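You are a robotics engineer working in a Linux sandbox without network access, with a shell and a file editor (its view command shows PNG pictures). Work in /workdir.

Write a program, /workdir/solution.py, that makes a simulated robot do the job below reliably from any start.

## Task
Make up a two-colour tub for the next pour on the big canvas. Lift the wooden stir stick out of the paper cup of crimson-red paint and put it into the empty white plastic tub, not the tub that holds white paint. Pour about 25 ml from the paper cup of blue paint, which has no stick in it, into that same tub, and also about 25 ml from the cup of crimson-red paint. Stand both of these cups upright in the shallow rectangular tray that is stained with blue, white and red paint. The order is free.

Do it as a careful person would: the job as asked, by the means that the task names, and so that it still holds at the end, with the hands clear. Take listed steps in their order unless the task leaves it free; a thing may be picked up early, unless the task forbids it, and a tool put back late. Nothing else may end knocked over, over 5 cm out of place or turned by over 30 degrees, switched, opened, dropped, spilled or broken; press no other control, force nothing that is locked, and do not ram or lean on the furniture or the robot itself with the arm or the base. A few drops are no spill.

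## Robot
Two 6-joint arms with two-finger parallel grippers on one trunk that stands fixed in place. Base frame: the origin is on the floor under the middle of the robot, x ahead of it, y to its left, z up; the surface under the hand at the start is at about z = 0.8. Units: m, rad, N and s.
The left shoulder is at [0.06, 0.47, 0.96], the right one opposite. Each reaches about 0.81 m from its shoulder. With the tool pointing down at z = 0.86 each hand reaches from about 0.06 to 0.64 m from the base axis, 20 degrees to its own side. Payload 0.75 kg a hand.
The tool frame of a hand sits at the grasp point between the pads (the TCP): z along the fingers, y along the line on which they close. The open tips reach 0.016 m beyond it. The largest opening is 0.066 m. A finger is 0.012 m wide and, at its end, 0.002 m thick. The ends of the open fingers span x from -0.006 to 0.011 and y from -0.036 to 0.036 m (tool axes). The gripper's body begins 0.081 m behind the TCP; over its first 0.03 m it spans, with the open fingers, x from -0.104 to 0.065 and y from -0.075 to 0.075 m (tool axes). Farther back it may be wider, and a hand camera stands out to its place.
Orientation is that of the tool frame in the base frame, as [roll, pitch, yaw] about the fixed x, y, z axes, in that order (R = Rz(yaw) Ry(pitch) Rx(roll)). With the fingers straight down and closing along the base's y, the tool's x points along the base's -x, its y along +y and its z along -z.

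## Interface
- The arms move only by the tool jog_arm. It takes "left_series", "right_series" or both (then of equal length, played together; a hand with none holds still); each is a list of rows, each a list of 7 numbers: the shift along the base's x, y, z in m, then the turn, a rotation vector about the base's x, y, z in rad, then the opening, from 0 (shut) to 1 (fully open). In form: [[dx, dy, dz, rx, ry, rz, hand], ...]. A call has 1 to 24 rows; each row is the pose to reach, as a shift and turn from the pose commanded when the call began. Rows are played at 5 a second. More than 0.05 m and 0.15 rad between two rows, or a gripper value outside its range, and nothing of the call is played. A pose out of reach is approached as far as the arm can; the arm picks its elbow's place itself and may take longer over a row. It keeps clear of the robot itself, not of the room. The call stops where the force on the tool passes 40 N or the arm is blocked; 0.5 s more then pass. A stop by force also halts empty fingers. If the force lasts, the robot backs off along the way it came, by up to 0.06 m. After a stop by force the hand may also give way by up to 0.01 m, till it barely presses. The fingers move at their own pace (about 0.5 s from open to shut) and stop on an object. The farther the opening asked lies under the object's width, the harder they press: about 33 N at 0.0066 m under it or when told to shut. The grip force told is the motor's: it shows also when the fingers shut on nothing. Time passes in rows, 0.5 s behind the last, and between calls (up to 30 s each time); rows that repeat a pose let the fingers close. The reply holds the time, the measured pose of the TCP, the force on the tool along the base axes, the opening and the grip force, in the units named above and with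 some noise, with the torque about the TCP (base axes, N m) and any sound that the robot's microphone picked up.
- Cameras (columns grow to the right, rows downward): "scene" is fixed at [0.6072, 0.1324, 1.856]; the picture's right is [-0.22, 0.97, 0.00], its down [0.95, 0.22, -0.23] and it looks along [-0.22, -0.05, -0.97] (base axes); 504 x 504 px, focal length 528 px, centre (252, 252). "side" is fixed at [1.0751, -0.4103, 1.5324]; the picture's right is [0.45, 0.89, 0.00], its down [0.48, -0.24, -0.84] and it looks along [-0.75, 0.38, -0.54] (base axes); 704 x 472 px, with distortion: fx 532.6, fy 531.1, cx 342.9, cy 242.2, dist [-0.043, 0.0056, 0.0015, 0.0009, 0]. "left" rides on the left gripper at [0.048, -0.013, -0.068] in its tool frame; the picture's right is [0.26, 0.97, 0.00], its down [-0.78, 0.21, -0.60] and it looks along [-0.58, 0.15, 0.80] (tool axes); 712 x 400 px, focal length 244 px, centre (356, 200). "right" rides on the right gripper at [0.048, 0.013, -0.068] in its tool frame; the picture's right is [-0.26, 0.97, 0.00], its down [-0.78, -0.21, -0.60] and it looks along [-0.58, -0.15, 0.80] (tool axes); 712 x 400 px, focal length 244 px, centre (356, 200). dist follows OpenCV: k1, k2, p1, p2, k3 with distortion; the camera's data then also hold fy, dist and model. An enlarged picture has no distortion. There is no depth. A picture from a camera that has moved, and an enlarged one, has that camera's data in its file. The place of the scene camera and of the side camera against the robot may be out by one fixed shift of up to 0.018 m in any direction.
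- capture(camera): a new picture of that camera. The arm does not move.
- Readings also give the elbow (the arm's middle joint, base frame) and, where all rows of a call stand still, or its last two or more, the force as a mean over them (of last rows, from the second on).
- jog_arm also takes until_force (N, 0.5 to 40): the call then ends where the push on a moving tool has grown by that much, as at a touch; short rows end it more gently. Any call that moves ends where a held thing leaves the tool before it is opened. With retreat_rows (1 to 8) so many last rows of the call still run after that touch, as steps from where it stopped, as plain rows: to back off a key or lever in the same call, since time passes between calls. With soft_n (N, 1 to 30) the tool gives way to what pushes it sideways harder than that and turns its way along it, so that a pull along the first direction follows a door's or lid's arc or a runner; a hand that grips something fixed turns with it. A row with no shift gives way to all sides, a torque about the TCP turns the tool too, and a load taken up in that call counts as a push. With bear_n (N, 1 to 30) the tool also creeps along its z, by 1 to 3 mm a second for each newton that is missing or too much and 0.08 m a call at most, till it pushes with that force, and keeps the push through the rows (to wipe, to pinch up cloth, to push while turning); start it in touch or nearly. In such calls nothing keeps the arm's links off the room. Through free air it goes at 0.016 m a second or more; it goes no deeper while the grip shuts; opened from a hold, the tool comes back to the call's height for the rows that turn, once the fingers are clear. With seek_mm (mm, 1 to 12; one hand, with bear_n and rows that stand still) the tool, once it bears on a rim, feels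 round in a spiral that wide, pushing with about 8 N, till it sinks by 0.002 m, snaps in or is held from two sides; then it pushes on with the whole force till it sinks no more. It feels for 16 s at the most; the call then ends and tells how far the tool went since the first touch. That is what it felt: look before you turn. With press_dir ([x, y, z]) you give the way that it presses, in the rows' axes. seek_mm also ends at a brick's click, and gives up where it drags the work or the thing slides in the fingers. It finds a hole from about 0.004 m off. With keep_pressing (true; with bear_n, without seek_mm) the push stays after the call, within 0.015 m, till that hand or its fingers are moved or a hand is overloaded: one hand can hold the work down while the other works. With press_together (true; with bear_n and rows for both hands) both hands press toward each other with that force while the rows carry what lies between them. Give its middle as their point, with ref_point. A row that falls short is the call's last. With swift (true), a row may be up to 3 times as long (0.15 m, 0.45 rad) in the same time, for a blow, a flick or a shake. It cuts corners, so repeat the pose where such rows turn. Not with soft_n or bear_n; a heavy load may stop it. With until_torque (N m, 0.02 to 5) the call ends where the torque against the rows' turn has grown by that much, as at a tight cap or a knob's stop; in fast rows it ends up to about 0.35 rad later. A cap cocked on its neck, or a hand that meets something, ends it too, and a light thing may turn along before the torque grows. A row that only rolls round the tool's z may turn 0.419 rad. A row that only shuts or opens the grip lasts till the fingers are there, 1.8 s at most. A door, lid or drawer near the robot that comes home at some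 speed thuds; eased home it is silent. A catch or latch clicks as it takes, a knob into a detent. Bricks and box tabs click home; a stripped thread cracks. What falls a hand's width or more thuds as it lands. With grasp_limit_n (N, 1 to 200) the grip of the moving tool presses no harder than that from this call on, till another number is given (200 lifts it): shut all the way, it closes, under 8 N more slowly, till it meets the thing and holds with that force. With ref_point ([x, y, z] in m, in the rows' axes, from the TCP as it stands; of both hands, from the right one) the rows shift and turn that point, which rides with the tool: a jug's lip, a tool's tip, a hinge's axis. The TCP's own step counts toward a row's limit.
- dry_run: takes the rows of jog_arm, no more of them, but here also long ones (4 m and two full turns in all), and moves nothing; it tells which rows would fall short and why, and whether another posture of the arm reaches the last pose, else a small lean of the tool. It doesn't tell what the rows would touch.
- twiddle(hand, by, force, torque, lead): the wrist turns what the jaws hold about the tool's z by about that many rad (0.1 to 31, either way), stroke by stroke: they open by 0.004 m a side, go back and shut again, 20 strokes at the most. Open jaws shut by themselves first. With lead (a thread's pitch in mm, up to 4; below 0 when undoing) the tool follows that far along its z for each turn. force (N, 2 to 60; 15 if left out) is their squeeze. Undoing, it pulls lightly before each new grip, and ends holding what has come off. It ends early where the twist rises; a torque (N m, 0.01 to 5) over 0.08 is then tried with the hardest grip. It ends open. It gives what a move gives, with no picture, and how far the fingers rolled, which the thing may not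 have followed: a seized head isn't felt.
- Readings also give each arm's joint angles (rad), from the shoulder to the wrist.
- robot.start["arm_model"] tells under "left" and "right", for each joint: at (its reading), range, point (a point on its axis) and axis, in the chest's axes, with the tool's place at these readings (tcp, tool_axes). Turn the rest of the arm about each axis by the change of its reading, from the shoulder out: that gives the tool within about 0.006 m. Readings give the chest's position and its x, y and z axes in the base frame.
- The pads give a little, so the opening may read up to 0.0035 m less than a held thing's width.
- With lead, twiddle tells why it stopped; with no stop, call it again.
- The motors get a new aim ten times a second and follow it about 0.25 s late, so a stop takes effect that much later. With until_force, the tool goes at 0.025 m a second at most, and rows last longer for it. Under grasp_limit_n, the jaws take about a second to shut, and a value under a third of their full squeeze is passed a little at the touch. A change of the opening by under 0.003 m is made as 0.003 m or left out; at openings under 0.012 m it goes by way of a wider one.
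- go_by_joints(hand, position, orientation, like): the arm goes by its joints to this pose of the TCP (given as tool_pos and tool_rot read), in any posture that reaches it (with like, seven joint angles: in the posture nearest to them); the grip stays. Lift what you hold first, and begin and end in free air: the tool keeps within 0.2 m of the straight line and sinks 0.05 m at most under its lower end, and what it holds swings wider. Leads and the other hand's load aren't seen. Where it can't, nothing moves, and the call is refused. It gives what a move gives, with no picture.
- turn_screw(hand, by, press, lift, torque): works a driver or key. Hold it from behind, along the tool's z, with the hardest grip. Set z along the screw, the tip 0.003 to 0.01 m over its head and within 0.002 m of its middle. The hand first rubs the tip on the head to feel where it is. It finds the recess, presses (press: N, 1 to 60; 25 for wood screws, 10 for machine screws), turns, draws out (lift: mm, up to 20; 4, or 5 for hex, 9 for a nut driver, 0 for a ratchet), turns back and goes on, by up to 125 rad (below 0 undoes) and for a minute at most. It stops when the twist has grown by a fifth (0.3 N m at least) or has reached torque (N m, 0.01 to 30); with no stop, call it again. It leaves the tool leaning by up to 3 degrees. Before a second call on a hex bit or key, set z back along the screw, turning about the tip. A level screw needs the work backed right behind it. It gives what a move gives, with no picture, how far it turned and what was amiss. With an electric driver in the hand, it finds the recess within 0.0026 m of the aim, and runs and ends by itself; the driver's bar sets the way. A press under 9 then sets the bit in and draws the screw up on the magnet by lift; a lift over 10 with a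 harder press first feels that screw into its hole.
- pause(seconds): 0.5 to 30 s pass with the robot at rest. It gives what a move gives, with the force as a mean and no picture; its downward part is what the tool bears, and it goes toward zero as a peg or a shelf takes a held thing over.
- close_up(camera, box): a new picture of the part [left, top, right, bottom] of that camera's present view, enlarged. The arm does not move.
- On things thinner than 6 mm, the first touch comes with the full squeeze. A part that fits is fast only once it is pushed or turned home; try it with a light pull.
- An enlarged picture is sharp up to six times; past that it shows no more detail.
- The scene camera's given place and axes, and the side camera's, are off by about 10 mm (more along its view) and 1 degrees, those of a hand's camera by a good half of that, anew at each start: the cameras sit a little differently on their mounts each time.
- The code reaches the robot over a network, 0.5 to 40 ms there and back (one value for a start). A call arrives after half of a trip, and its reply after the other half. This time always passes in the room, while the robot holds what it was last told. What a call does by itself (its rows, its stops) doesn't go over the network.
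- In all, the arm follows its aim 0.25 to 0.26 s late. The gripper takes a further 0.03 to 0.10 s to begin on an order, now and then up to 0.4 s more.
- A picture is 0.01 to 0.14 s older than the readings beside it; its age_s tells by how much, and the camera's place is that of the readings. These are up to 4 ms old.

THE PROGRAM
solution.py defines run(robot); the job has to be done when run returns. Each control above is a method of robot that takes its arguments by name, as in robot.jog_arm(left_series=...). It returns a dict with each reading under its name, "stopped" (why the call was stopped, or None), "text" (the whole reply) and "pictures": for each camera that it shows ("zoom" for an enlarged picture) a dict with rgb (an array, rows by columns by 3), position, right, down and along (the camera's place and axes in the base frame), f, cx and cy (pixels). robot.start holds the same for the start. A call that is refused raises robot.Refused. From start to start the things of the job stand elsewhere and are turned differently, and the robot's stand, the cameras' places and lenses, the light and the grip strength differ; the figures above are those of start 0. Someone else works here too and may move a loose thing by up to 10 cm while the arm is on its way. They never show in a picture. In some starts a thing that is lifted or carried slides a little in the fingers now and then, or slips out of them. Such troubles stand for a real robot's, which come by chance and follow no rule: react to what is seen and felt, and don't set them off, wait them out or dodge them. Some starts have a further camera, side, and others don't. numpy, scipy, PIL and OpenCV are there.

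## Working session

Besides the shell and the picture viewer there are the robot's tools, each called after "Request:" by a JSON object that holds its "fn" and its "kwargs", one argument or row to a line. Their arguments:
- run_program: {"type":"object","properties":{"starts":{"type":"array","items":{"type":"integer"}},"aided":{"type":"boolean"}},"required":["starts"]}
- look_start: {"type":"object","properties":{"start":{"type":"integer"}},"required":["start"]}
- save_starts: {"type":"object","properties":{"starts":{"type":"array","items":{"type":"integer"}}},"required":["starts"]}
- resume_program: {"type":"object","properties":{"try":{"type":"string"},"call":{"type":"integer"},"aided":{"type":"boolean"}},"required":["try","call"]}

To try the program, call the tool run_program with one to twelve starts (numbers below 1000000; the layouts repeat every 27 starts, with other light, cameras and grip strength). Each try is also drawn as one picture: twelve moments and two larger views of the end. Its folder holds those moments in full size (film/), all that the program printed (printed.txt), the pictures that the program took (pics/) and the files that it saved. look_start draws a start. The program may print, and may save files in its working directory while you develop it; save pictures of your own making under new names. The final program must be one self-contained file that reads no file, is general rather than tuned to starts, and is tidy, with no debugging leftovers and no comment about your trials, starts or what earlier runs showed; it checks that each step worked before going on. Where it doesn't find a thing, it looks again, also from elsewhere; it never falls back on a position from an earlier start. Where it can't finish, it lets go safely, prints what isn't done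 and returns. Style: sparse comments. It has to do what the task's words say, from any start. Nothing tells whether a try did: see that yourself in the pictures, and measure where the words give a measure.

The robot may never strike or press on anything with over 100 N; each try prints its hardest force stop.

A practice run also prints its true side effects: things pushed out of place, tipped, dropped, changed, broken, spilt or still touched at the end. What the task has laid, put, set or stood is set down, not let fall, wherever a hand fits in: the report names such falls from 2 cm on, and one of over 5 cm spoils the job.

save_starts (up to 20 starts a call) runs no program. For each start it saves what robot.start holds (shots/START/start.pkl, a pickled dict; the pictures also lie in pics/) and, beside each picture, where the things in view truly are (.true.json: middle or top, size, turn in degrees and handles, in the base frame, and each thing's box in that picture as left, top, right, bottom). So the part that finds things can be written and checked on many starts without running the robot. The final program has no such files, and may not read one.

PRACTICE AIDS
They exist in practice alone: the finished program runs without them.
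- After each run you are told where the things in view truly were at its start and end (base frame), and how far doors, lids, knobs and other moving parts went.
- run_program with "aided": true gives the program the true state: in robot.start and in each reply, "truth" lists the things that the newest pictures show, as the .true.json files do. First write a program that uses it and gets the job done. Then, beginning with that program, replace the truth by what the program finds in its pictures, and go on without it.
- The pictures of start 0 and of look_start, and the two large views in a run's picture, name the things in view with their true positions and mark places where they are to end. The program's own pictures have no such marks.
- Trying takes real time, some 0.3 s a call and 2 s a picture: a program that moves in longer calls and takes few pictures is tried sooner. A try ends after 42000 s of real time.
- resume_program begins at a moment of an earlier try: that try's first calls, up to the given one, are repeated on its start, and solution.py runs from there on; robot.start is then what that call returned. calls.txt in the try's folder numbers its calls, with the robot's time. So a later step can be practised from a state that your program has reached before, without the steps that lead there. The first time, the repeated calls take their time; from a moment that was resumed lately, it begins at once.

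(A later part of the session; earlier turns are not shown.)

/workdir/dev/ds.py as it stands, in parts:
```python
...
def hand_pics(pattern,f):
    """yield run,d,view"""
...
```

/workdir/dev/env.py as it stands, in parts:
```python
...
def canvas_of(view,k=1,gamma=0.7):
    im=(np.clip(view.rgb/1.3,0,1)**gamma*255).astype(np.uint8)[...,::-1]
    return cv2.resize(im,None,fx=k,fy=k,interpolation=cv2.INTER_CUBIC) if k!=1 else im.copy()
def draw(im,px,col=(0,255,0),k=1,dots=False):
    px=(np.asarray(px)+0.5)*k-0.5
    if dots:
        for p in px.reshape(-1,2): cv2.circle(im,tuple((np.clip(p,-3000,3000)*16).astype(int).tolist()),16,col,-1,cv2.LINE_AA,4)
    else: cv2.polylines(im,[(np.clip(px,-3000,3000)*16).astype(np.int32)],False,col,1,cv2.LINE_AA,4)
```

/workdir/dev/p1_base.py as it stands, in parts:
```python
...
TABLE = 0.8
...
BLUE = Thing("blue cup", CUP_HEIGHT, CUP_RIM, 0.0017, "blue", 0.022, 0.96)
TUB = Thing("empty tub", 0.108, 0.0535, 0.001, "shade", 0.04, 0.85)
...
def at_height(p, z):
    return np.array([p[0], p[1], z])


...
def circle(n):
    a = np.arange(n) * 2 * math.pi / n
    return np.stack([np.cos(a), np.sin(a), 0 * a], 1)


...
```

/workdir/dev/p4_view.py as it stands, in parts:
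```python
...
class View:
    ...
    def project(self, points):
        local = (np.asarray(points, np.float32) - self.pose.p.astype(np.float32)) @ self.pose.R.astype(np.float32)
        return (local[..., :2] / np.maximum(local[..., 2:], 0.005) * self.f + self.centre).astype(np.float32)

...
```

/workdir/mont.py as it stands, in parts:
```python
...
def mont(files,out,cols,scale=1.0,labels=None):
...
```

```bash
cd /workdir && cat dev/p6_room.py dev/p7_job.py
```

```text
# ---------------------------------------------------------------- the table

STANDING = (RED, BLUE, TUB, TRAY)
WORK_AREA = np.array([0.53, 0.05, TABLE]), (0.28, 0.42)
CLUTTER = Solid(np.zeros(3), TABLE + 0.022, 2.0)


def looking_down(arm, place):
    return tool_frame(bearing(arm, place) - arm.side * 0.6, 1.1, math.pi)


class Room:
    """Where the things stand, as last seen: for each the pose of its rim."""

    def __init__(self, robot):
        self.robot = robot
        self.shift = np.zeros(3)
        self.at = {}
        self.stick_in = RED
        self.overview = self.canvas = None

    def view(self, camera="scene", around=None):
        if around is None:
            reply = self.robot.capture(camera=camera)
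        else:
            box = View(self.robot.start["pictures"][camera]).box(around - self.shift)
            reply = self.robot.close_up(camera=camera, box=box)
        DBG.pic(DBG.tag + " " + camera, reply)  #D
        view = View(next(iter(reply["pictures"].values())))
        if camera == "scene":
            view.pose = view.pose.shifted(self.shift)
        return view

    def close_up(self, thing, size):
        return self.view(around=self.at[thing].p + lattice((-size, size), (-size, size), (-0.05, 0.05)))

    def rim(self, thing, margin=0.0):
        if thing is TRAY:
            return self.at[thing].apply(rectangle(np.add(TRAY_SIZE, 2 * margin), 8).reshape(-1, 3))
        return self.at[thing].apply(circle(24) * (thing.radius + margin))

    def find(self, view, thing, near, span):
        if thing is TRAY:
            view = view.without(*(np.vstack([self.rim(other, 0.006), self.rim(other, -0.005) - UP * other.height])
                                  for other in self.at if other is not TRAY))
        return find(view, thing, at_height(near, TABLE + thing.height), span)

    def seek(self, view, thing, near, span):
        """Look for a thing, and note its place if it shows."""
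        pose = self.find(view, thing, near, span)
        if pose:
            self.at[thing] = Pose(view.onto(view.project(pose.p), TABLE + thing.height), pose.R)
        return pose

    def find_stick(self):
        """The pose of the stick, if it leans in the crimson cup or in the tub."""
        for vessel in sorted((RED, TUB), key=lambda vessel: vessel is not self.stick_in):
            view = self.close_up(vessel, 0.085)
            stick = self.seek(view, vessel, self.at[vessel].p, 0.015) and find_leaning(view, vessel, self.at[vessel].p)
            if stick:
                self.stick_in = vessel
                return stick
        return None

    def survey(self, arms=()):
        """Find everything: from above, and what is hidden there from the side or from these arms' hands."""
        self.overview = self.view()
        missing = [thing for thing in STANDING if thing not in (arm.load for arm in arms)
                   and not self.seek(self.overview, thing, *WORK_AREA)]
        if missing and "side" in self.robot.start["pictures"]:
            view = self.view("side")
            missing = [thing for thing in missing if not self.seek(view, thing, *WORK_AREA)]
        for arm in arms if missing and not any(arm.load for arm in arms) else ():
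            places = [self.at[thing].p for thing in missing if thing in self.at]
            for place in places + list(lattice((0.38, 0.52, 0.66), arm.side * np.array([0.26, 0.08]), [TABLE + 0.06])):
                pose = plan_look(arm, looking_down(arm, place), place + circle(12) * 0.06, [CLUTTER], (0,), 0.04)[1]
                if missing and pose:
                    arm.go(pose)
                    view = arm.view()
                    missing = [thing for thing in missing if not self.seek(view, thing, place, 0.14)]
            arm.park()
        if missing:
            raise Trouble("cannot find the " + " or the ".join(thing.name for thing in missing))
        if self.canvas is None:
            self.canvas = find_canvas(self.overview, [pose.p for pose in self.at.values()])
        DBG.survey(self)  #D

    def calibrate(self, arm):
        """Match what the hand sees with what the scene camera sees: the hand's twist, that camera's shift."""
        seen = []
        for count, turn in enumerate((0.3, 0.7, 1.1, 0.1, 0.5, 0.9)):
            if count >= 3 and len(seen) >= 6:
                break
            arm.go(plan_overlook(arm, turn, [self.rim(thing, 0.03) for thing in STANDING]))
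            view = arm.view()
            for thing, known in self.at.items():
                found = shown(view, self.rim(thing), self.solids(thing)) > 0.8 and self.find(view, thing, known.p, 0.08)
                if found:
                    seen.append((arm.reading, arm.pose.inv().apply(found.p), known.p))
        if len(seen) < 3:
            raise Trouble("the hand camera does not show what the scene camera shows")
        freedom = [0.04, 0.04, 0.15] + [0.001 if self.shift.any() else 0.05] * 2

        def misfit(x):
            gaps = []
            for reading, local, known in seen:
                gap, ray = local - rot(-x[:3]) @ reading.inv().apply(known + [*x[3:], 0]), unit(local - arm.mount.p)
                gaps.append((gap - 0.6 * ray * (gap @ ray)) / 0.005)
            return np.concatenate([*gaps, x / freedom])

        x = least_squares(misfit, np.zeros(5), loss="soft_l1", x_scale=0.01).x
        x = least_squares(misfit, x, loss="cauchy", x_scale=0.01).x
        DBG.log("calibrated", np.degrees(x[:3]), x[3:], (misfit(x)[:-5].reshape(-1, 3) * 5).round().astype(int).tolist())  #D
        arm.twist = x[:3]
        self.shift += [*x[3:], 0]
        self.canvas.centre[:2] += x[3:]

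    def solids(self, *but):
        solids = [self.canvas]
        for thing in (RED, BLUE, TUB):
            if thing in but:
                continue
            radius, height = thing.radius, thing.height
            if thing is self.stick_in:
                radius = STICK_LENGTH * math.cos(thing.lean) - thing.floor
                height = STICK_LENGTH * math.sin(thing.lean) + 0.005
            solids.append(Solid(self.at[thing].p, TABLE + height, radius))
        return solids

    def in_tray(self, cup):
        inside = np.abs(self.at[TRAY].inv().apply(self.at[cup].p))[:2]
        return bool(np.all(inside < np.array(TRAY_SIZE) / 2 - CUP_FOOT + 0.002))

    def slot(self, arm, cup):
        """The roomiest place for a cup in the tray's own frame; the first cup takes the far end."""
        tray, other = self.at[TRAY], BLUE if cup is RED else RED
        places = lattice(np.linspace(-0.06, 0.06, 25), np.linspace(-0.02, 0.02, 11), [0])
        places[:, 2] = TRAY_FLOOR + CUP_HEIGHT - TRAY.height - 0.001
        neighbour = tray.inv().apply(self.at[other].p) if self.in_tray(other) else -places
        walls = (np.array(TRAY_SIZE) / 2 - 0.004 - CUP_FOOT - np.abs(places[:, :2])).min(1)
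        gap = np.linalg.norm((places - neighbour)[:, :2], axis=1) - 2 * CUP_RIM
        far = np.linalg.norm(tray.apply(places) - arm.kin.shoulder, axis=1)
        return places[np.argmax(np.minimum(walls, gap) + 0.01 * far)]

    def vacant(self, cup):
        """Places for the rim's middle where the cup would have bare table all round."""
        rgb = self.overview.smooth(0.8)
        relief = cv2.morphologyEx(np.log(rgb.mean(2) + 0.05), cv2.MORPH_GRADIENT, np.ones((3, 3), np.uint8))
        bare = ((rgb.max(2) < 1.25 * rgb.min(2)) & (rgb.min(2) > 0.4) & (relief < 0.2)).astype(np.float32)
        cv2.fillConvexPoly(bare, self.overview.outline(self.at[cup].p + CUP_POINTS * [1.25, 1.25, 1]), 1)
        places = lattice(np.arange(0.3, 0.7, 0.015), np.arange(-0.3, 0.45, 0.015), [TABLE])
        foot = np.vstack([circle(int(r * 1200) + 1) * r for r in np.arange(0, 0.045, 0.005)])
        free = self.overview.at(bare, places[:, None] + foot).mean(1) > 0.985
        for solid in self.solids(cup):
            free &= solid.distance(places) > CUP_RIM + 0.025
        free &= (np.abs(self.at[TRAY].inv().apply(places)[:, :2]) > np.array(TRAY_SIZE) / 2 + 0.045).any(1)
        return places[free] + UP * CUP_HEIGHT


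# ---------------------------------------------------------------- the job

CUP_GRIP, STICK_GRIP = 20, 15
POUR_PITCHES = (64, 60, 68, 72)
RELAY_PITCHES = (62, 56, 68, 50, 45)
FILM = 1.5
ENOUGH = DOSE - 3


class Job:
    def __init__(self, robot):
        self.arms = [Arm(robot, "left"), Arm(robot, "right")]
        self.arm = None
        self.room = Room(robot)
        self.poured = dict.fromkeys(CUPS, -FILM)
        self.pours = dict.fromkeys(CUPS, 0)

    def dosed(self, cup):
        return self.poured[cup] > ENOUGH or self.pours[cup] >= 3

    def undone(self):
        placed = [cup for cup in CUPS if {cup, TRAY} <= set(self.room.at) and self.room.in_tray(cup)]
        return (["putting the stick into the tub"] * (self.room.stick_in is not TUB)
                + [f"pouring from the {cup.name}" for cup in CUPS if self.poured[cup] <= ENOUGH]
                + [f"standing the {cup.name} in the tray" for cup in CUPS if cup not in placed])

    def advance(self):
        """Look round and do the next thing; False when nothing is left."""
        for arm in self.arms:
            arm.park()
            if arm.mount is None:
                arm.find_camera()
        self.room.survey(self.arms)
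        if self.arm is None:
            middle = np.mean([self.room.at[thing].p for thing in (RED, TUB, TRAY)], axis=0)
            arm = min(self.arms, key=lambda arm: norm(arm.kin.shoulder - middle))
            self.room.calibrate(arm)
            self.arm = arm
            return True
        DBG.tag = "stick"  #D
        stick = self.room.find_stick()
        cups = [cup for cup in CUPS if not (self.dosed(cup) and self.room.in_tray(cup))]
        if self.room.stick_in is not TUB:
            self.move_stick(self.arm, stick)
        elif cups:
            self.serve(self.arm, cups[0])
        else:
            return False
        return True

    # ------------------------------------------------------------ handling

    def sight(self, view, thing):
        """Where the hand camera sees a thing that should not have moved."""
        pose = self.room.seek(view, thing, self.room.at[thing].p, 0.03)
        if not pose:
            raise Trouble(f"the {thing.name} is not where it was")
        return pose.p

    def close_in(self, arm, grasp, grasp_in):
        """Near a grasp along the fingers, correcting it from each picture on the way."""
        arm.opening = PINCH_OPENING
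        DBG.tag = "high"  #D
        arm.go(raised(arm, grasp.back(0.08), HOVER))
        grasp = grasp_in(arm.view())
        DBG.tag = "near"  #D
        for _ in range(3):
            arm.reach(grasp.back(0.045), 0.01)
            last, grasp = grasp, grasp_in(arm.view())
            if norm(grasp.p - last.p) < 0.005:
                break
        arm.reach(grasp, 0.008)
        arm.origin = grasp

    def carry(self, arm, goal, *but):
        arm.follow(arm.postures(route(arm, goal, self.room.solids(arm.load, *but) + [CLUTTER])))

    def spot(self, arm, thing, R):
        """Bring the load to where the hand camera sees a thing beside it; seek the thing anew if it is gone."""
        DBG.tag = "spot " + thing.name  #D
        room = self.room
        for higher in (0, 0.02, 0, 0.04):
            score, pose = plan_look(arm, R, room.rim(thing), room.solids(thing, arm.load), higher=higher)
            DBG.log("look", thing.name, score)  #D
            if pose:
                self.carry(arm, pose)
                view = arm.view()
                if room.seek(view, thing, room.at[thing].p, 0.03):
                    for cup in CUPS:
                        if cup is not arm.load and shown(view, room.rim(cup), room.solids(cup, arm.load)) > 0.8:
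                            room.seek(view, cup, room.at[cup].p, 0.02)
                    return room.at[thing].p
            self.step_aside(arm)
        raise Trouble(f"the hand camera cannot see the {thing.name}")

    def step_aside(self, arm):
        pose = raised(arm, arm.pose, max(arm.pose.p[2], HOVER))
        turn = rz(-bearing(arm, pose.p) - arm.side * 0.1)
        self.carry(arm, Pose(arm.kin.shoulder + turn @ (pose.p - arm.kin.shoulder), turn @ pose.R))
        self.room.survey(self.arms)

    def release(self, arm):
        """Open a little and leave the way that disturbs the load least."""
        away = -arm.pose.R[:, 2] if arm.load is STICK else UP
        opening = 0.3 if arm.load is STICK else 0.4
        arm.load = None
        arm.grip(opening)
        arm.glide(arm.pose.shifted(away * 0.04), 0.008)

    def rise(self, arm):
        if arm.pose.p[2] < HOVER - 0.01:
            arm.glide(raised(arm, arm.pose, HOVER))

    def recover(self, arm):
        for _ in range(3):
            try:
                return self.let_go(arm)
            except (Trouble, arm.robot.Refused) as trouble:
                print(trouble)

    def let_go(self, arm):
        """Put back what the hand still holds, and get clear."""
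        if arm.load in CUPS:
            up = (arm.pose @ arm.hold.inv()).R[:, 2]
            if up[2] < 0.95:
                arm.glide(raised(arm, Pose(arm.pose.p, align(up, UP) @ arm.pose.R), max(arm.pose.p[2], HOVER)))
        if arm.load:
            if norm(arm.pose.p - arm.origin.p) > 0.03:
                self.carry(arm, arm.origin.shifted(UP * (0.1 if arm.load is STICK else 0.04)), RED)
            arm.reach(arm.origin, 0.008)
            self.release(arm)
        elif arm.opening < 0.3:
            arm.grip(0.4)
        self.rise(arm)

    # ------------------------------------------------------------ the stick

    def move_stick(self, arm, stick):
        room = self.room
        if not stick:
            raise Trouble("cannot find the stir stick")
        score, hold = plan_stick_grasp(arm, stick, room.solids(RED))
        DBG.log("stick grasp", score, hold.R[0])  #D
        if score < -0.8:
            raise Trouble("the stick cannot be reached")

        def grasp_in(view):
            seen = find_leaning(view, RED, self.sight(view, RED))
            if not seen or seen.R[:, 0] @ stick.R[:, 0] < 0.95:
                raise Trouble("the stick is not where it was")
            return Pose(seen.p, stick.R) @ hold

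        self.close_in(arm, stick @ hold, grasp_in)
        arm.grip(0, STICK_GRIP, 5)
        arm.load, arm.hold = STICK, hold
        DBG.held = "magenta stir stick"  #D
        arm.glide(arm.origin.shifted(UP * 0.05), 0.008)
        self.check_stick(arm)
        arm.wait(12)
        arm.glide(raised(arm, arm.origin, HOVER + 0.03), 0.01)
        room.stick_in = None
        self.spot(arm, TUB, plan_stick_drop(arm, room.at[TUB].p, room.solids(TUB))[1].R)
        DBG.tag = "stick over"  #D
        for _ in range(3):
            score, drop = plan_stick_drop(arm, room.at[TUB].p, room.solids(TUB))
            self.carry(arm, drop.shifted(UP * 0.135), TUB)
            self.check_stick(arm)
            if room.seek(arm.view(), TUB, room.at[TUB].p, 0.02):
                break
            self.step_aside(arm)
        else:
            raise Trouble("the hand camera cannot see the tub")
        drop = plan_stick_drop(arm, room.at[TUB].p, room.solids(TUB))[1]
        arm.reach(drop.shifted(UP * 0.125))
        arm.reach(drop, 0.008)
        self.release(arm)
        self.rise(arm)
        DBG.tag = "stick left"  #D
        view = arm.view()
        if find_leaning(view, TUB, self.sight(view, TUB)):
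            room.stick_in = TUB

    def check_stick(self, arm):
        view = arm.view()
        view.pose = arm.mount
        if not stick_in_hand(view, arm.hold):
            raise Trouble("the stick is not in the hand")

    # ------------------------------------------------------------ the cups

    def serve(self, arm, cup):
        """Pour from a cup and stand it in the tray, or first bring it within easy reach."""
        score, (hold, azimuth) = plan_pinch(arm, self.room.at[cup].p, self.room.solids(cup), POUR_PITCHES)
        DBG.log("serve", cup.name, score)  #D
        if score < 0.3:
            return self.relay(cup)
        self.pick(arm, cup, hold, azimuth)
        if not self.dosed(cup):
            self.pour(arm, cup)
        slot = self.room.slot(arm, cup)
        tray = self.room.at[TRAY]
        azimuth = plan_stand(arm, arm.hold, tray.apply(slot), self.room.solids(cup))[1]
        self.spot(arm, TRAY, rz(azimuth) @ arm.hold.R)
        self.stand(arm, cup, self.room.at[TRAY].apply(self.room.slot(arm, cup)))

    def relay(self, cup):
        """Set a cup down, with either arm, where the pouring arm can take it with steep fingers."""
        room = self.room
        rim, solids = room.at[cup].p, room.solids(cup)
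        places = [*room.vacant(cup), room.at[TRAY].apply(room.slot(self.arm, cup))]
        places = [(plan_pinch(self.arm, place, solids, POUR_PITCHES)[0] - 0.5 * norm(place - rim), place)
                  for place in places if norm(place - self.arm.kin.shoulder) < 0.68 and 0.03 < norm(place - rim) < 0.3]
        places.sort(key=lambda option: -option[0])
        options = []
        for arm in self.arms:
            for pitch in RELAY_PITCHES:
                ease, (hold, azimuth) = plan_pinch(arm, rim, solids, [pitch])
                for worth, place in places if ease > 0.1 else ():
                    room_there = plan_stand(arm, hold, place, solids)[0]
                    if room_there > 0.3:
                        score = min(ease, worth, room_there) - 0.01 * abs(pitch - RELAY_PITCHES[0])
                        options.append((score, (arm, hold, azimuth, place)))
                        break
        score, choice = best(options)
        if score < 0:
            raise Trouble(f"the {cup.name} is out of reach")
        arm, hold, azimuth, place = choice
        DBG.log("relay", arm.hand, score, np.degrees(math.asin(-hold.R[2, 2])), place)  #D
        if not arm.twist.any():
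            return room.calibrate(arm)
        self.pick(arm, cup, hold, azimuth)
        self.stand(arm, cup, place)

    def pick(self, arm, cup, hold, azimuth):
        def grasp_at(rim):
            return Pose(rim, rz(azimuth)) @ hold

        self.close_in(arm, grasp_at(self.room.at[cup].p), lambda view: grasp_at(self.sight(view, cup)))
        arm.grip(0, CUP_GRIP, 6)
        arm.load, arm.hold = cup, hold
        DBG.held = "magenta paint cup" if cup is RED else "blue paint cup"  #D
        DBG.tag = "shut"  #D
        if not 0.001 < arm.width < 0.014:
            raise Trouble(f"the fingers did not close on the wall of the {cup.name}")
        self.check_cup(arm, 0.15)
        arm.glide(arm.origin.shifted(UP * 0.04), 0.008)

    def check_cup(self, arm, roll=0.002):
        """See how the cup sits in the fingers now; gives the close-up, in the cup's frame."""
        view = arm.view(arm.hold.inv().apply(circle(24) * (CUP_RIM + 0.006)))
        view.pose = arm.mount
        hold, sure = find_held(view, arm.load, arm.hold, roll)
        DBG.hold(arm, hold, sure)  #D
        if sure < 0.45:
            raise Trouble(f"the {arm.load.name} is not in the hand")
        arm.hold, view.pose = hold, hold @ arm.mount
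        return view

    def stand(self, arm, cup, rim):
        DBG.tag = "stand"  #D
        score, azimuth = plan_stand(arm, arm.hold, rim, self.room.solids(cup))
        DBG.log("stand", rim, score)  #D
        if score < -0.2:
            raise Trouble(f"there is no room to set the {cup.name} down")
        self.carry(arm, Pose(rim + UP * 0.04, rz(azimuth)) @ arm.hold)
        self.check_cup(arm)
        goal = Pose(rim, rz(azimuth)) @ arm.hold
        arm.reach(goal.shifted(UP * 0.025), 0.008, 0.003)
        arm.reach(goal, 0.005, 0.003)
        DBG.placed(arm)  #D
        self.release(arm)
        self.rise(arm)

    # ------------------------------------------------------------ pouring

    def pour(self, arm, cup):
        """Tilt the cup till it can keep only what it held less the dose; measure, and top up if short."""
        for _ in range(6):
            score, azimuth = plan_pour(arm, self.room.at[TUB].p, self.room.solids(cup))
            DBG.log("pour", score)  #D
            if score < 0:
                raise Trouble("the tub is out of reach")
            tub = self.spot(arm, TUB, rz(azimuth) @ arm.hold.R)
            pourer = Pourer(self, arm, tub, azimuth)
            DBG.tag = "pour " + cup.name  #D
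            self.carry(arm, pourer.pose(0))
            left = pourer.measure()
            while not self.dosed(cup) and tub_is_at(arm.view(), tub):
                self.pours[cup] += 1
                total, self.poured[cup] = left + self.poured[cup], DOSE
                left = pourer.drain(total - DOSE)
                self.poured[cup] = total - left
                print(f"{cup.name}: {self.poured[cup]:.1f} ml poured")
            pourer.tilt_to(0)
            if self.dosed(cup):
                return
            self.step_aside(arm)
        raise Trouble("the tub does not stay under the cup")


class Pourer:
    """Tilts the held cup about its lip, over the tub."""

    def __init__(self, job, arm, tub, azimuth):
        self.job, self.arm, self.tub, self.azimuth = job, arm, tub, azimuth
        self.tilt, self.cling = 0.0, 0.035

    def pose(self, tilt):
        return pour_pose(self.arm, self.tub, self.azimuth, tilt)

    def up(self):
        return self.arm.hold.R @ self.arm.pose.R.T @ UP

    def tilt_to(self, tilt, step=0.05):
        tilts = self.tilt + (tilt - self.tilt) * eased(abs(tilt - self.tilt) / step)
        self.arm.follow(self.arm.postures([self.pose(between) for between in tilts]))
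        self.tilt = tilt

    def measure(self, guess=None):
        """Millilitres in the cup, from the paint's edge as it climbs the wall to just short of the lip."""
        tilt = 0.38 if guess is None else brim_tilt(guess) - 0.14
        for _ in range(3):
            self.tilt_to(tilt)
            self.arm.wait(2)
            view = self.job.check_cup(self.arm)
            up, level, sure = find_paint(view, self.arm.load, self.up())
            millilitres = volume(up, level)
            DBG.log("paint", np.degrees([tilt, math.acos(up[2]), heading(up), brim_tilt(millilitres)]), millilitres, sure)  #D
            if sure < 0.05:
                raise Trouble(f"cannot see the paint in the {self.arm.load.name}")
            if tilt > brim_tilt(millilitres) - 0.26:
                break
            tilt = brim_tilt(millilitres) - 0.13
        return millilitres

    def drain(self, keep):
        """Pour down to about so many millilitres and tell what is left; thick paint clings past its brim."""
        tilt = brim_tilt(keep) + self.cling
        self.tilt_to(tilt, 0.035)
        for _ in range(3):
            short = tilt - math.acos(self.up()[2])
            if short > 0.005:
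                self.tilt_to(self.tilt + short)
        DBG.drain(self, tilt)  #D
        self.arm.wait(15)
        DBG.drained(self)  #D
        self.tilt_to(tilt - 0.35, 0.08)
        self.arm.wait(3)
        self.tilt_to(0)
        self.arm.wait(8)
        left = self.measure(keep)
        self.cling = np.clip(tilt - brim_tilt(left), 0.02, self.cling + 0.05)
        return left


def run(robot):
    job, troubles = Job(robot), 0
    for _ in range(30):
        try:
            if troubles >= 8 or not job.advance():
                break
        except (Trouble, robot.Refused) as trouble:
            print(trouble)
            DBG.log("TROUBLE", trouble)  #D
            troubles += 1
            for arm in job.arms:
                job.recover(arm)
    for arm in job.arms:
        arm.park()
    print("Not done: " + "; ".join(job.undone()) if job.undone() else "Done.")
```

```bash
cd /workdir && cat dev/dbg.py dev/tail.py dev/env.py dev/ds.py dev/ed.py dev/exp.sh dev/exp_head.py dev/x.py dev/fk.sh; cat dev/t_level.py; ls runs tries 2>/dev/null | tail -40
```

```text
import pickle
class DBG:
    pics=[]; truth={}; t=0; held=None; tag=''; extras=True
    NAMES={'crimson cup':'magenta paint cup','blue cup':'blue paint cup','empty tub':'used mixing tub','tray':'drip tray'}
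    @classmethod
    def note(c,reply):
        c.t=reply.get('t',c.t)
        for t in reply.get('truth',[]) or []:
            o=c.truth.get(t['name'])
            if o and t['name']!=c.held and 'upturned' not in t['name'] and np.linalg.norm(np.array(o['centre'])-t['centre'])>0.008: c.log('MOVED',t['name'],o['centre'],o['yaw'],'->',t['centre'],t['yaw'],t.get('tilt'),c.tag)
            c.truth[t['name']]=t
    @classmethod
    def reply(c,arm,reply):
        c.note(reply)
        extra=[l for l in reply['text'].split('\n') if not l.startswith(('left_','right_','chest','t:','left joints','right joints'))]
        if extra and hasattr(arm,'aim'): c.log('REPLY',extra)
    @classmethod
    def miss(c,arm,goal):
        d=(arm.pose.p-goal.p)*1000
        if norm(d)>4: c.log('miss',d.round(1),c.tag)
    @classmethod
    def log(c,*a):
        np.set_printoptions(suppress=True,linewidth=220,precision=3)
        with open('log.txt','a') as f: print('%6.1f'%c.t,*[round(x,3) if isinstance(x,float) else x for x in a],file=f)
    @classmethod
    def survey(c,room):
        c.log('survey',*['%s %s'%(k.name,(v.p[:2]-(c.truth[c.NAMES[k.name]]['centre'][:2] if c.NAMES[k.name] in c.truth else 0)).round(3)) for k,v in room.at.items()])
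    @classmethod
    def true(c,arm):
        t=c.truth.get(c.NAMES[arm.load.name]); return (t['centre'],t.get('tilt')) if t else ''
    @classmethod
    def hold(c,arm,hold,sure):
        c.log('hold',c.tag,'w',arm.width,'sure',sure,'dp',((hold.p-arm.hold.p)*1000).round(1),'dr',np.degrees(rotvec(arm.hold.R@hold.R.T)).round(1),c.true(arm))
        if c.pics: c.pics[-1]['hold']=(hold.p,hold.R)
    @classmethod
    def placed(c,arm): c.log('placed',(arm.pose@arm.hold.inv()).p,c.true(arm))
    @classmethod
    def drain(c,p,tilt): c.log('drain',np.degrees([tilt,math.acos(p.up()[2]),heading(p.up())]),c.true(p.arm))
    @classmethod
    def drained(c,p):
        if c.extras:
            t=c.tag; c.tag='drained'; p.arm.view(); c.tag=t
    @classmethod
    def pic(c,tag,reply,arm=None,**more):
        c.note(reply)
        name,p=next(iter(reply['pictures'].items())); p=dict(p)
        p['rgb']=cv2.imencode('.png',p['rgb'])[1].tobytes()
        d=dict(tag=tag,zoom=name=='zoom',pic=p,t=c.t,truth=dict(c.truth),**more)
        if arm: d.update(hand=arm.hand,p=arm.reading.p,R=arm.reading.R,q=arm.q,width=arm.width,twist=arm.twist.copy(),load=arm.load and arm.load.name,hold0=arm.hold and (arm.hold.p,arm.hold.R),mnt=(arm.mount.p,arm.mount.R))
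        c.pics.append(d)
    @classmethod
    def save(c,robot):
        pickle.dump(dict(pics=c.pics,start=dict(robot.start)),open('data.pkl','wb'))

_run=run
def run(robot):
    try: _run(robot)
    finally: DBG.save(robot)
import sys,pickle,glob,time; sys.path+=['/workdir','/workdir/dev']
from lay import truth
from mont import mont
from data import load,show
class _D:
    tag=''; verbose=False
    def log(s,*a):
        if s.verbose: print(*a)
    def __getattr__(s,n): return lambda *a,**k:None
DBG=_D()
import os
for f in sorted(glob.glob('/workdir/dev/p[1-9]_*.py')): exec(compile(open(f).read(),f,'exec'))
np.set_printoptions(suppress=True,precision=2,linewidth=220)
def start(s): return pickle.load(open(f'/workdir/shots/{s}/start.pkl','rb'))
def toolpose(st,h): return Pose(np.array(st[h+'_tool_pos']),Rotation.from_euler('xyz',st[h+'_tool_rot']).as_matrix())
def canvas_of(view,k=1,gamma=0.7):
    im=(np.clip(view.rgb/1.3,0,1)**gamma*255).astype(np.uint8)[...,::-1]
    return cv2.resize(im,None,fx=k,fy=k,interpolation=cv2.INTER_CUBIC) if k!=1 else im.copy()
def draw(im,px,col=(0,255,0),k=1,dots=False):
    px=(np.asarray(px)+0.5)*k-0.5
    if dots:
        for p in px.reshape(-1,2): cv2.circle(im,tuple((np.clip(p,-3000,3000)*16).astype(int).tolist()),16,col,-1,cv2.LINE_AA,4)
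    else: cv2.polylines(im,[(np.clip(px,-3000,3000)*16).astype(np.int32)],False,col,1,cv2.LINE_AA,4)
from env import *
def hand_pics(pattern,f):
    """yield run,d,view"""
    for r in sorted(sum([glob.glob(p) for p in pattern.split()],[])):
        if not os.path.exists(r+'/data.pkl'): continue
        D=load(r); st=D['start']; M={}
        for d in D['pics']:
            if not f(d['tag']): continue
            if 'hand' not in d: yield r,d,View(d['pic']); continue
            h=d['hand']
            if 'mnt' in d: M[h]=Pose(*d['mnt'])
            if h not in M: M[h]=find_mount(st['pictures'][h],toolpose(st,h),st[h+'_gripper_width'])[0]
            d['mount']=M[h]; d['tool']=Pose(d['p'],d['R']@rot(d['twist']))
            v=hand_view(d['pic'],M[h],d['width']); v.pose=d['tool']@M[h]
            if d.get('load') in('crimson cup','blue cup') and not d['zoom']:
                cv2.fillConvexPoly(v.clear,v.outline((d['tool']@Pose(*d['hold0']).inv()).apply(CUP_POINTS*[1.08,1.08,1])),0)
            yield r,d,v
RUNS='runs/009_* runs/010_*'
def sub(f,a,b):
    p='/workdir/dev/'+f; s=open(p).read(); assert s.count(a)==1,(f,s.count(a),a); open(p,'w').write(s.replace(a,b))
def between(f,a,b,new):
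    p='/workdir/dev/'+f; s=open(p).read(); i=s.index(a); j=s.index(b,i) if b else len(s); open(p,'w').write(s[:i]+new+s[j:])
cd /workdir; cat dev/p1_base.py dev/dbg.py dev/p[2-9]_*.py dev/exp_head.py dev/x.py > solution.py; python -m py_compile solution.py

class Proxy:
    def __init__(s,robot,old): s.r=robot; s.start={**old,**{k:v for k,v in robot.start.items() if k!='pictures'}}
    def __getattr__(s,n): return getattr(s.r,n)
def resumed(robot,run):
    D=pickle.load(open('/workdir/runs/'+run+'/data.pkl','rb')); R=Proxy(robot,D['start']); R.start.update({k:v for k,v in robot.pause(seconds=.5).items() if k!='pictures'})
    job=Job(R); d=[d for d in D['pics'] if d.get('hand')=='left'][-1]; arm=job.arm=job.arms[0]
    arm.mount=Pose(*d['mnt']); arm.twist=d['twist']; job.room.stick_in=TUB; job.room.survey()
    job.room.shift[:2]=np.mean([np.array(DBG.truth[DBG.NAMES[t.name]]['centre'][:2])-job.room.at[t].p[:2] for t in STANDING],0); job.room.survey()
    return job,arm
def state(arm,cup):
    t=[t for t in arm.robot.capture(camera='left')['truth'] if t['name']==DBG.NAMES[cup.name]][0]
    return '%d:%.1f/%d/%d'%(round((t['centre'][2]-.839)*1000),arm.width*1000,round((arm.pose.p[2]-t['centre'][2])*1000),t['tilt'])
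PITCH,FORCE,DEPTH=70,60,0.030
def pinch(arm,pitch,depth):
    c, s, slope = math.cos(pitch), math.sin(pitch), math.tan(pitch - 0.23)
    ahead = (depth + 0.006 * c) / slope / 2
    R = tool_frame(0, pitch, math.pi)
    tcp = np.array([ahead - 0.005, 0, -depth]) - R @ [0.0025, 0, 0.016]
    return Pose(np.array([0, -arm.side * 0.0325, 0]), rx(arm.side * TAPER)) @ Pose(tcp, R)
def run(robot):
    global CUP_GRIP
    CUP_GRIP=FORCE
    job,arm=resumed(robot,'013_start12'); cup=BLUE
    hold=pinch(arm,math.radians(PITCH),DEPTH); score,az=plan_stand(arm,hold,job.room.at[cup].p,job.room.solids(cup)); print(score)
    job.pick(arm,cup,hold,az); out=[state(arm,cup)]
    try:
        for d in [np.array([-.004,.004,.03])]*6:
            arm.glide(arm.pose.shifted(d),0.008); out.append(state(arm,cup))
    except Trouble as e: out.append(str(e)[-60:])
    finally: print(*out); print(open('log.txt').read().split('hold')[-1][:120])
python dev/fake.py "$1" | sed 's/stick grasp/sg/; s/ 0.88\]/]/g; s/serve //g; s/\[1. 0. 0.\]//; s/stand \[[^]]*\]/st/g; s/look empty tub/lu/g; s/look tray/lt/g' | cut -c1-${2:-290}
from ds import *
# independent check of the doses: level in the tub from scene close-ups
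def level(v,truth):
    c=at_height(truth['used mixing tub']['centre'],.908)
    rim,sure=find_rim(v,TUB,c,0.035)
    p=v.onto(v.project(rim),.908)
    fine=circle(160)[::-1]*(TUB.radius-TUB.bead/2)
    sc=bead_score(v,TUB,lambda g:(p+g*[1,1,0])[:,None]+fine*(1+g[:,2:,None]),np.zeros(3))
    g,_=search(sc,np.zeros(3),[.001,.001,.05],3000,10); p=p+g*[1,1,0]; k=1+g[2]
    far=heading(p-v.pose.p); turns=far+np.linspace(-1.3,1.3,90); ring=np.stack([np.cos(turns),np.sin(turns),0*turns],1)
    L=np.log(v.smooth(1.0)[...,1]+.05); zs=np.arange(-.11,-.08,.0001); S=[]
    for z in zs:
        px=v.project(p+k*(ring*(0.0525+z*0.101)+UP*z))[None]; n=normals(px)
        S.append(np.sort(np.abs(lookup(L,px+n)-lookup(L,px-n))[0])[20:].mean())
    z=zs[np.argmax(S)]
    return z,k,v.project(p+k*(ring*(0.0525+z*0.101)+UP*z)),v.project(p+fine*k)
if __name__=='__main__':
  ims=[]; last=None
  for r,d,v in hand_pics(sys.argv[1],lambda t:t.startswith('stick scene')):
    if not d['zoom'] or norm(v.project(at_height(d['truth']['used mixing tub']['centre'],.908))-np.array(v.clear.shape[::-1])/2)>170: continue
    z,k,px,rim=level(v,d['truth'])
    if r!=last: z0=z; print(); print(r,open(r+'/printed.txt').read().replace('\n','|')[:150]); last=r
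    vol=lambda z:math.pi*((0.0525+z*.101)**3-(0.0525+z0*.101)**3)/3/.101*1e6
    print('  t%.0f z%.1f %.1fml'%(d['t'],z*1000,vol(z)*-.1065/z0*1.02),end='')
    im=canvas_of(v); draw(im,px[::4],dots=True); draw(im,rim[::4],dots=True); ims.append(cv2.resize(im,(300,300)))
  print(); mont(ims,'m1.png',5,1)
runs:
003_start0
004_start0
005_start0
005_start2
005_start7
006_start0
006_start2
007_start0
007_start4
008_start0
008_start4
009_start4
010_start1
010_start3
010_start5
010_start6
011_start0
011_start5
012_start0
012_start26
012_start3
012_start5
013_start0
013_start10
013_start11
013_start12
013_start13
013_start5
013_start8
013_start9
014_start8
015_start8
016_start12
017_start12
018_start12
019_start12
020_start12
021_start12
```

```bash
cd /workdir && cat dev/data.py lay.py mont.py; for r in runs/013_*; do echo $r; grep -E "find (blue|crimson) cup|hold shut" $r/log.txt | grep -B2 "hold shut" | grep -v '^--' | cut -c1-170; done
```

```text
import pickle,cv2,numpy as np,glob,sys
sys.path.append('/workdir')
from mont import mont
def load(path):
    D=pickle.load(open(path+'/data.pkl','rb'))
    for d in D['pics']: d['pic']['rgb']=cv2.imdecode(np.frombuffer(d['pic']['rgb'],np.uint8),1)
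    return D
def show(D,f,out,cols,scale,gamma=1.0):
    S=[d for d in D['pics'] if f(d['tag'])]
    mont([(255*(d['pic']['rgb'][...,::-1]/255.)**gamma).astype(np.uint8) for d in S],out,cols,scale,[d['tag'] for d in S])
import json,glob,pickle
def truth(s):
    T={}
    for f in glob.glob(f'shots/{s}/pics/*.true.json'):
        for t in json.load(open(f))['things']: T[t['name']]=t
    return T
if __name__=='__main__':
  for s in range(40):
    T=truth(s)
    st=pickle.load(open(f'shots/{s}/start.pkl','rb'))
    f=lambda n:'%.3f %.3f'%tuple(T[n]['centre'][:2]) if n in T else '-'
    k=T['magenta stir stick']
    print(s, 'S' if 'side' in st['pictures'] else '-', 'tub',f('used mixing tub'),'blue',f('blue paint cup'),'red',f('magenta paint cup'),'tray',f('drip tray'),T['drip tray']['yaw'],'stk',k['yaw'],k['tilt'],k['foot_top_z'],'wh',f('white paint tub'),'ab',f('airbrush'),'up',f('upturned paper cup'), T['used mixing tub']['foot_top_z'], st['left_tool_pos'][:2], st['right_tool_pos'][:2])
import sys,cv2,numpy as np
def mont(files,out,cols,scale=1.0,labels=None):
    ims=[cv2.imread(f) if isinstance(f,str) else f for f in files]
    ims=[cv2.resize(i,None,fx=scale,fy=scale,interpolation=cv2.INTER_AREA if scale<1 else cv2.INTER_CUBIC) for i in ims]
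    h=max(i.shape[0] for i in ims);w=max(i.shape[1] for i in ims)
    rows=(len(ims)+cols-1)//cols
    M=np.zeros((rows*h,cols*w,3),np.uint8)
    for k,i in enumerate(ims):
        i=i.copy()
        if labels: cv2.putText(i,str(labels[k]),(4,16),0,0.55,(0,255,255),1,cv2.LINE_AA)
        M[(k//cols)*h:(k//cols)*h+i.shape[0],(k%cols)*w:(k%cols)*w+i.shape[1]]=i
    cv2.imwrite(out,M)
runs/013_start0
  91.6 find blue cup [ 0.462 -0.051  0.882] 0.92 True
  96.2 find blue cup [ 0.459 -0.052  0.879] 0.91 True
 102.3 hold shut w 0.004 sure 0.989 dp [-2.2  1.2  0.5] dr [ 3.8 -4.4  0. ] ([0.466, -0.054, 0.842], 7)
 216.5 find crimson cup [0.694 0.226 0.885] 0.99 True
 221.9 find crimson cup [0.692 0.224 0.882] 0.95 True
 230.6 hold shut w 0.006 sure 0.975 dp [0.6 1.3 0.9] dr [ 0.7 -1.4 -0. ] ([0.694, 0.228, 0.841], 1)
runs/013_start10
 102.7 find blue cup [ 0.42  -0.014  0.861] 0.92 True
 104.8 find blue cup [ 0.42  -0.016  0.858] 0.89 True
 110.0 hold shut w 0.011 sure 0.797 dp [  8.3   0.3 -10. ] dr [-0.4 23.6  0. ] ([0.427, -0.002, 0.841], 5)
 214.1 find blue cup [ 0.413 -0.026  0.869] 0.95 True
 217.2 find blue cup [ 0.411 -0.022  0.877] 0.91 True
 221.8 hold shut w 0.005 sure 0.888 dp [-2.1  0.6  4.2] dr [ 3.4  9.6 -0. ] ([0.416, -0.018, 0.84], 1)
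 343.4 find crimson cup [0.691 0.222 0.885] 0.96 True
 344.7 find crimson cup [0.69  0.222 0.885] 0.95 True
 355.6 hold shut w 0.004 sure 0.963 dp [-1.8  0.5  4.5] dr [ 2.3 -0.3  0. ] ([0.694, 0.224, 0.84], 1)
runs/013_start11
  92.9 find blue cup [ 0.453 -0.038  0.882] 0.9 True
  98.5 find blue cup [ 0.451 -0.038  0.879] 0.93 True
 102.9 hold shut w 0.005 sure 0.834 dp [-0.3  0.9  4.8] dr [ 3.2  0.  -0. ] ([0.452, -0.038, 0.84], 1)
 218.7 find crimson cup [0.694 0.275 0.882] 0.99 True
 222.2 find crimson cup [0.693 0.274 0.879] 0.97 True
 228.6 hold shut w 0.006 sure 0.979 dp [ 1.   1.5 -0.4] dr [ 1.4 -1.7 -0. ] ([0.694, 0.278, 0.84], 2)
runs/013_start12
 100.6 find blue cup [0.377 0.033 0.871] 0.97 True
 101.8 find blue cup [0.376 0.031 0.869] 0.96 True
 107.7 hold shut w 0.006 sure 0.86 dp [ 0.5 -4.1 -2.2] dr [3.2 4.  0. ] ([0.379, 0.033, 0.843], 9)
 142.3 find blue cup [0.371 0.063 0.877] 0.96 True
 143.6 find blue cup [0.371 0.063 0.877] 0.97 True
 150.6 hold shut w 0.005 sure 0.862 dp [0.1 0.7 4.1] dr [ 4.8 -6.1  0. ] ([0.374, 0.06, 0.842], 4)
 268.5 find crimson cup [0.694 0.225 0.882] 0.98 True
 278.0 find crimson cup [0.693 0.224 0.879] 0.96 True
 284.0 hold shut w 0.005 sure 0.953 dp [ 0.6  2.5 -2.1] dr [ 5.  -4.9  0. ] ([0.692, 0.224, 0.842], 6)
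runs/013_start13
  90.8 find blue cup [ 0.523 -0.016  0.876] 0.9 True
  94.4 find blue cup [ 0.522 -0.016  0.88 ] 0.91 True
  99.3 hold shut w 0.006 sure 0.863 dp [1.  1.2 1. ] dr [ 0.3  0.9 -0. ] ([0.521, -0.017, 0.84], 2)
 215.2 find crimson cup [0.69  0.228 0.882] 0.98 True
 218.6 find crimson cup [0.692 0.228 0.88 ] 0.97 True
 223.8 hold shut w 0.006 sure 0.973 dp [1.8 1.4 0.5] dr [1.7 0.7 0. ] ([0.691, 0.228, 0.84], 2)
runs/013_start5
 261.9 find blue cup [ 0.537 -0.1    0.883] 0.9 True
 266.0 find blue cup [ 0.537 -0.101  0.884] 0.89 True
 272.0 hold shut w 0.005 sure 0.898 dp [-2.  -0.2  1.6] dr [-1.1  3.  -0. ] ([0.536, -0.096, 0.839], 0)
 312.4 find blue cup [0.538 0.054 0.885] 0.95 True
 315.9 find blue cup [0.535 0.054 0.883] 0.95 True
 321.9 hold shut w 0.005 sure 0.976 dp [0.  0.6 5.3] dr [2.4 0.2 0. ] ([0.538, 0.055, 0.843], 0)
 435.5 find crimson cup [0.694 0.176 0.883] 0.98 True
 440.9 find crimson cup [0.691 0.174 0.881] 0.97 True
 446.0 hold shut w 0.005 sure 0.984 dp [-1.2  0.5  3.5] dr [ 3.  -0.3  0. ] ([0.695, 0.177, 0.839], 1)
 476.1 find crimson cup [0.646 0.195 0.884] 0.96 True
 481.7 find crimson cup [0.643 0.193 0.881] 0.98 True
 487.6 hold shut w 0.005 sure 0.982 dp [-0.2  1.3 -0.6] dr [ 5.5 -4.9 -0. ] ([0.645, 0.196, 0.842], 6)
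runs/013_start8
 111.9 find blue cup [ 0.452 -0.046  0.879] 0.94 True
 113.1 find blue cup [ 0.451 -0.046  0.879] 0.95 True
 117.4 hold shut w 0.005 sure 0.993 dp [-0.6  1.6  2. ] dr [ 2.2 -1.2 -0. ] ([0.454, -0.044, 0.84], 1)
 236.9 find crimson cup [0.693 0.222 0.881] 0.96 True
 238.3 find crimson cup [0.692 0.222 0.881] 0.96 True
 244.8 hold shut w 0.005 sure 0.967 dp [0.3 1.7 1.2] dr [ 2.4 -2.5 -0. ] ([0.696, 0.227, 0.84], 1)
 280.4 find crimson cup [0.674 0.253 0.883] 0.96 True
 281.7 find crimson cup [0.674 0.253 0.883] 0.97 True
 290.9 hold shut w 0.005 sure 0.98 dp [-1.1  1.1  3.8] dr [ 1.4 -2.  -0. ] ([0.675, 0.256, 0.84], 1)
runs/013_start9
  92.2 find blue cup [ 0.474 -0.042  0.873] 0.96 True
  96.7 find blue cup [ 0.476 -0.044  0.875] 0.98 True
 103.4 hold shut w 0.006 sure 0.976 dp [ 2.8  2.6 -2.9] dr [ 0.7  0.  -0. ] ([0.473, -0.045, 0.841], 3)
 218.7 find crimson cup [0.689 0.227 0.877] 0.98 True
 225.0 find crimson cup [0.693 0.227 0.876] 0.96 True
 235.6 hold shut w 0.006 sure 0.979 dp [1.1 1.1 2. ] dr [ 0.7 -0.1  0. ] ([0.693, 0.227, 0.841], 3)
```

```bash
cd /workdir && grep -nE "TROUBLE|look|find empty" runs/013_start5/log.txt | sed -n 1,30p | cut -c1-150; echo; grep -nE "TROUBLE|look|find empty|paint|hold" runs/013_start10/log.txt | sed -n 1,70p | cut -c1-170
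```

```text
5:   9.5 find empty tub [0.347 0.046 0.925] 0.94 True
11:  21.6 find empty tub [0.349 0.067 0.89 ] 0.84 True
14:  24.3 find empty tub [0.349 0.066 0.89 ] 0.76 True
19:  28.4 find empty tub [0.363 0.062 0.925] 0.94 True
30:  68.9 look empty tub 0.98
31:  75.3 find empty tub [0.353 0.062 0.901] 0.56 False
34:  82.6 find empty tub [0.363 0.062 0.926] 0.94 True
37:  82.6 look empty tub 0.97
38:  91.7 find empty tub [0.354 0.062 0.901] 0.57 False
41:  96.6 find empty tub [0.364 0.062 0.927] 0.93 True
44:  96.6 look empty tub 0.98
45: 104.5 find empty tub [0.353 0.062 0.903] 0.57 False
48: 112.0 find empty tub [0.364 0.062 0.926] 0.93 True
51: 112.0 look empty tub 0.96
52: 121.1 find empty tub [0.357 0.062 0.898] 0.55 False
55: 125.8 find empty tub [0.363 0.062 0.926] 0.94 True
58: 125.8 TROUBLE the hand camera cannot see the empty tub
61: 155.9 find empty tub [0.363 0.062 0.925] 0.94 True
72: 193.9 look empty tub 0.96
73: 199.0 find empty tub [0.35  0.059 0.913] 0.92 True
76: 200.6 find empty tub [0.352 0.056 0.908] 0.9 True
77: 211.7 find empty tub [0.349 0.058 0.912] 0.79 True
81: 216.9 find empty tub [0.344 0.069 0.866] 0.8 True
84: 216.9 find empty tub [0.364 0.061 0.923] 0.88 True
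93: 239.5 find empty tub [0.443 0.026 0.9  ] 0.55 False
98: 248.0 find empty tub [0.344 0.069 0.865] 0.79 True
101: 248.0 find empty tub [0.364 0.061 0.923] 0.88 True
115: 302.1 find empty tub [0.343 0.068 0.862] 0.79 True
118: 302.1 find empty tub [0.364 0.061 0.922] 0.88 True
125: 324.8 look empty tub 0.93

5:   8.8 find empty tub [0.322 0.181 0.854] 0.86 True
18:  27.7 find empty tub [0.322 0.192 0.854] 0.87 True
31:  65.1 look empty tub 0.96
32:  70.0 find empty tub [0.345 0.165 0.919] 0.89 True
34:  71.2 find empty tub [0.346 0.163 0.917] 0.91 True
35:  84.7 find empty tub [0.347 0.158 0.918] 0.82 True
39:  89.3 find empty tub [0.329 0.186 0.858] 0.77 True
42:  89.3 find empty tub [0.364 0.159 0.947] 0.84 True
48: 110.0 hold shut w 0.011 sure 0.797 dp [  8.3   0.3 -10. ] dr [-0.4 23.6  0. ] ([0.427, -0.002, 0.841], 5)
50: 112.6 look empty tub 0.97
51: 118.0 find empty tub [0.345 0.171 0.902] 0.7 True
52: 126.7 hold pour blue cup w 0.005 sure 0.771 dp [-1.2 -1.  -7.6] dr [-0.1  9.6 -0. ] ([0.305, 0.17, 1.002], 41)
53: 126.7 paint [  21.772   23.546 -110.717   48.796] 85.891 0.062
54: 132.9 hold pour blue cup w 0.005 sure 0.872 dp [1.4 1.3 0.8] dr [-0.2  3.6 -0. ] ([0.304, 0.173, 0.998], 55)
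55: 132.9 paint [ 41.347  41.26  -86.326  57.347] 56.238 0.12
56: 137.5 hold pour blue cup w 0.005 sure 0.842 dp [ 0.6 -0.1 -0.4] dr [-0.   0.1 -0. ] ([0.306, 0.171, 0.995], 61)
57: 137.5 paint [ 49.898  50.127 -86.791  60.247] 46.691 0.121
60: 148.9 find empty tub [0.329 0.186 0.858] 0.78 True
64: 148.9 look empty tub 0.97
65: 155.2 find empty tub [0.339 0.187 0.907] 0.25 False
67: 157.0 find empty tub [0.33  0.185 0.86 ] 0.77 True
70: 157.0 look empty tub 0.96
71: 161.5 find empty tub [0.341 0.211 0.919] 0.2 False
73: 162.9 find empty tub [0.328 0.186 0.857] 0.77 True
76: 162.9 look empty tub 0.97
77: 167.2 find empty tub [0.331 0.158 0.883] 0.32 False
79: 169.1 find empty tub [0.329 0.186 0.858] 0.78 True
82: 169.1 look empty tub 0.95
83: 173.6 find empty tub [0.339 0.179 0.896] 0.13 False
85: 174.7 find empty tub [0.329 0.186 0.858] 0.78 True
88: 174.7 TROUBLE the hand camera cannot see the empty tub
91: 198.5 find empty tub [0.329 0.186 0.858] 0.77 True
94: 198.5 find empty tub [0.364 0.159 0.947] 0.85 True
101: 221.8 hold shut w 0.005 sure 0.888 dp [-2.1  0.6  4.2] dr [ 3.4  9.6 -0. ] ([0.416, -0.018, 0.84], 1)
103: 224.8 look empty tub 0.95
104: 231.0 find empty tub [0.349 0.168 0.904] 0.81 True
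105: 239.7 hold pour blue cup w 0.005 sure 0.915 dp [-1.2 -0.1 -0.4] dr [-0.   3.1  0. ] ([0.312, 0.154, 0.987], 27)
106: 239.7 paint [  21.772   21.511 -106.002   55.946] 61.046 0.088
107: 246.5 hold pour blue cup w 0.005 sure 0.922 dp [ 2.2  0.7 -0.7] dr [ 0.1 -6.9  0. ] ([0.305, 0.152, 0.99], 53)
108: 246.5 paint [ 48.498  48.457 -82.052  58.015] 53.986 0.297
111: 294.8 hold pour blue cup w 0.005 sure 0.903 dp [-0.5 -0.1 -0.1] dr [0.  1.6 0. ] ([0.313, 0.153, 0.987], 61)
112: 294.8 paint [ 58.814  57.587 -91.11   68.173] 24.052 0.179
113: 302.3 look tray 0.81
116: 315.2 hold stand w 0.005 sure 0.85 dp [1.5 0.5 0.2] dr [-0.  -7.7  0. ] ([0.531, 0.119, 0.884], 9)
120: 330.1 find empty tub [0.33  0.185 0.86 ] 0.77 True
123: 330.1 find empty tub [0.364 0.159 0.947] 0.85 True
129: 355.6 hold shut w 0.004 sure 0.963 dp [-1.8  0.5  4.5] dr [ 2.3 -0.3  0. ] ([0.694, 0.224, 0.84], 1)
131: 358.2 look empty tub 0.95
132: 363.3 find empty tub [0.351 0.167 0.906] 0.83 True
133: 371.8 hold pour crimson cup w 0.004 sure 0.958 dp [ 0.5  0.5 -0. ] dr [ 0.2 -2.4  0. ] ([0.31, 0.155, 0.98], 23)
134: 371.8 paint [ 21.772  21.602 -81.878  48.982] 85.284 0.492
135: 377.4 hold pour crimson cup w 0.004 sure 0.967 dp [-0.3 -0.1  0.1] dr [-0.   0.3 -0. ] ([0.303, 0.153, 0.987], 43)
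136: 377.4 paint [ 41.533  41.467 -88.173  48.775] 85.959 0.582
139: 421.9 hold pour crimson cup w 0.004 sure 0.954 dp [-0.2 -0.2 -1. ] dr [-0.  2.  0.] ([0.308, 0.153, 0.985], 48)
140: 421.9 paint [ 48.383  47.863 -90.996  55.608] 62.222 0.562
141: 427.7 look tray 0.67
145: 439.2 hold stand w 0.004 sure 0.98 dp [ 0.1 -0.1  1.1] dr [ 0.  -2.2 -0. ] ([0.504, 0.204, 0.887], 2)
149: 452.6 find empty tub [0.329 0.185 0.859] 0.76 True
152: 452.6 find empty tub [0.364 0.159 0.947] 0.85 True
```

```bash
cd /workdir && cat > dev/a.py <<'E'
from ds import *
ims=[]
for run,ts in (('runs/013_start5',(75.3,104.5)),('runs/013_start10',(104.8,155.2,161.5,217.2))):
  for r,d,v in hand_pics(run,lambda t:True):
    if 'hand' in d and any(abs(d['t']-t)<.3 for t in ts):
        im=canvas_of(v); 
        for n,th in (('used mixing tub',TUB),('blue paint cup',BLUE)):
            c=at_height(d['truth'][n]['centre'],TABLE+th.height)
            draw(im,v.project(c+circle(24)*th.radius),dots=True)
        cv2.putText(im,'%s %.0f'%(r[-7:],d['t']),(5,15),0,.5,(0,0,255),1); ims.append(im)
mont(ims,'m1.png',2,1)
E
python dev/a.py
```

```text
(no output)
```

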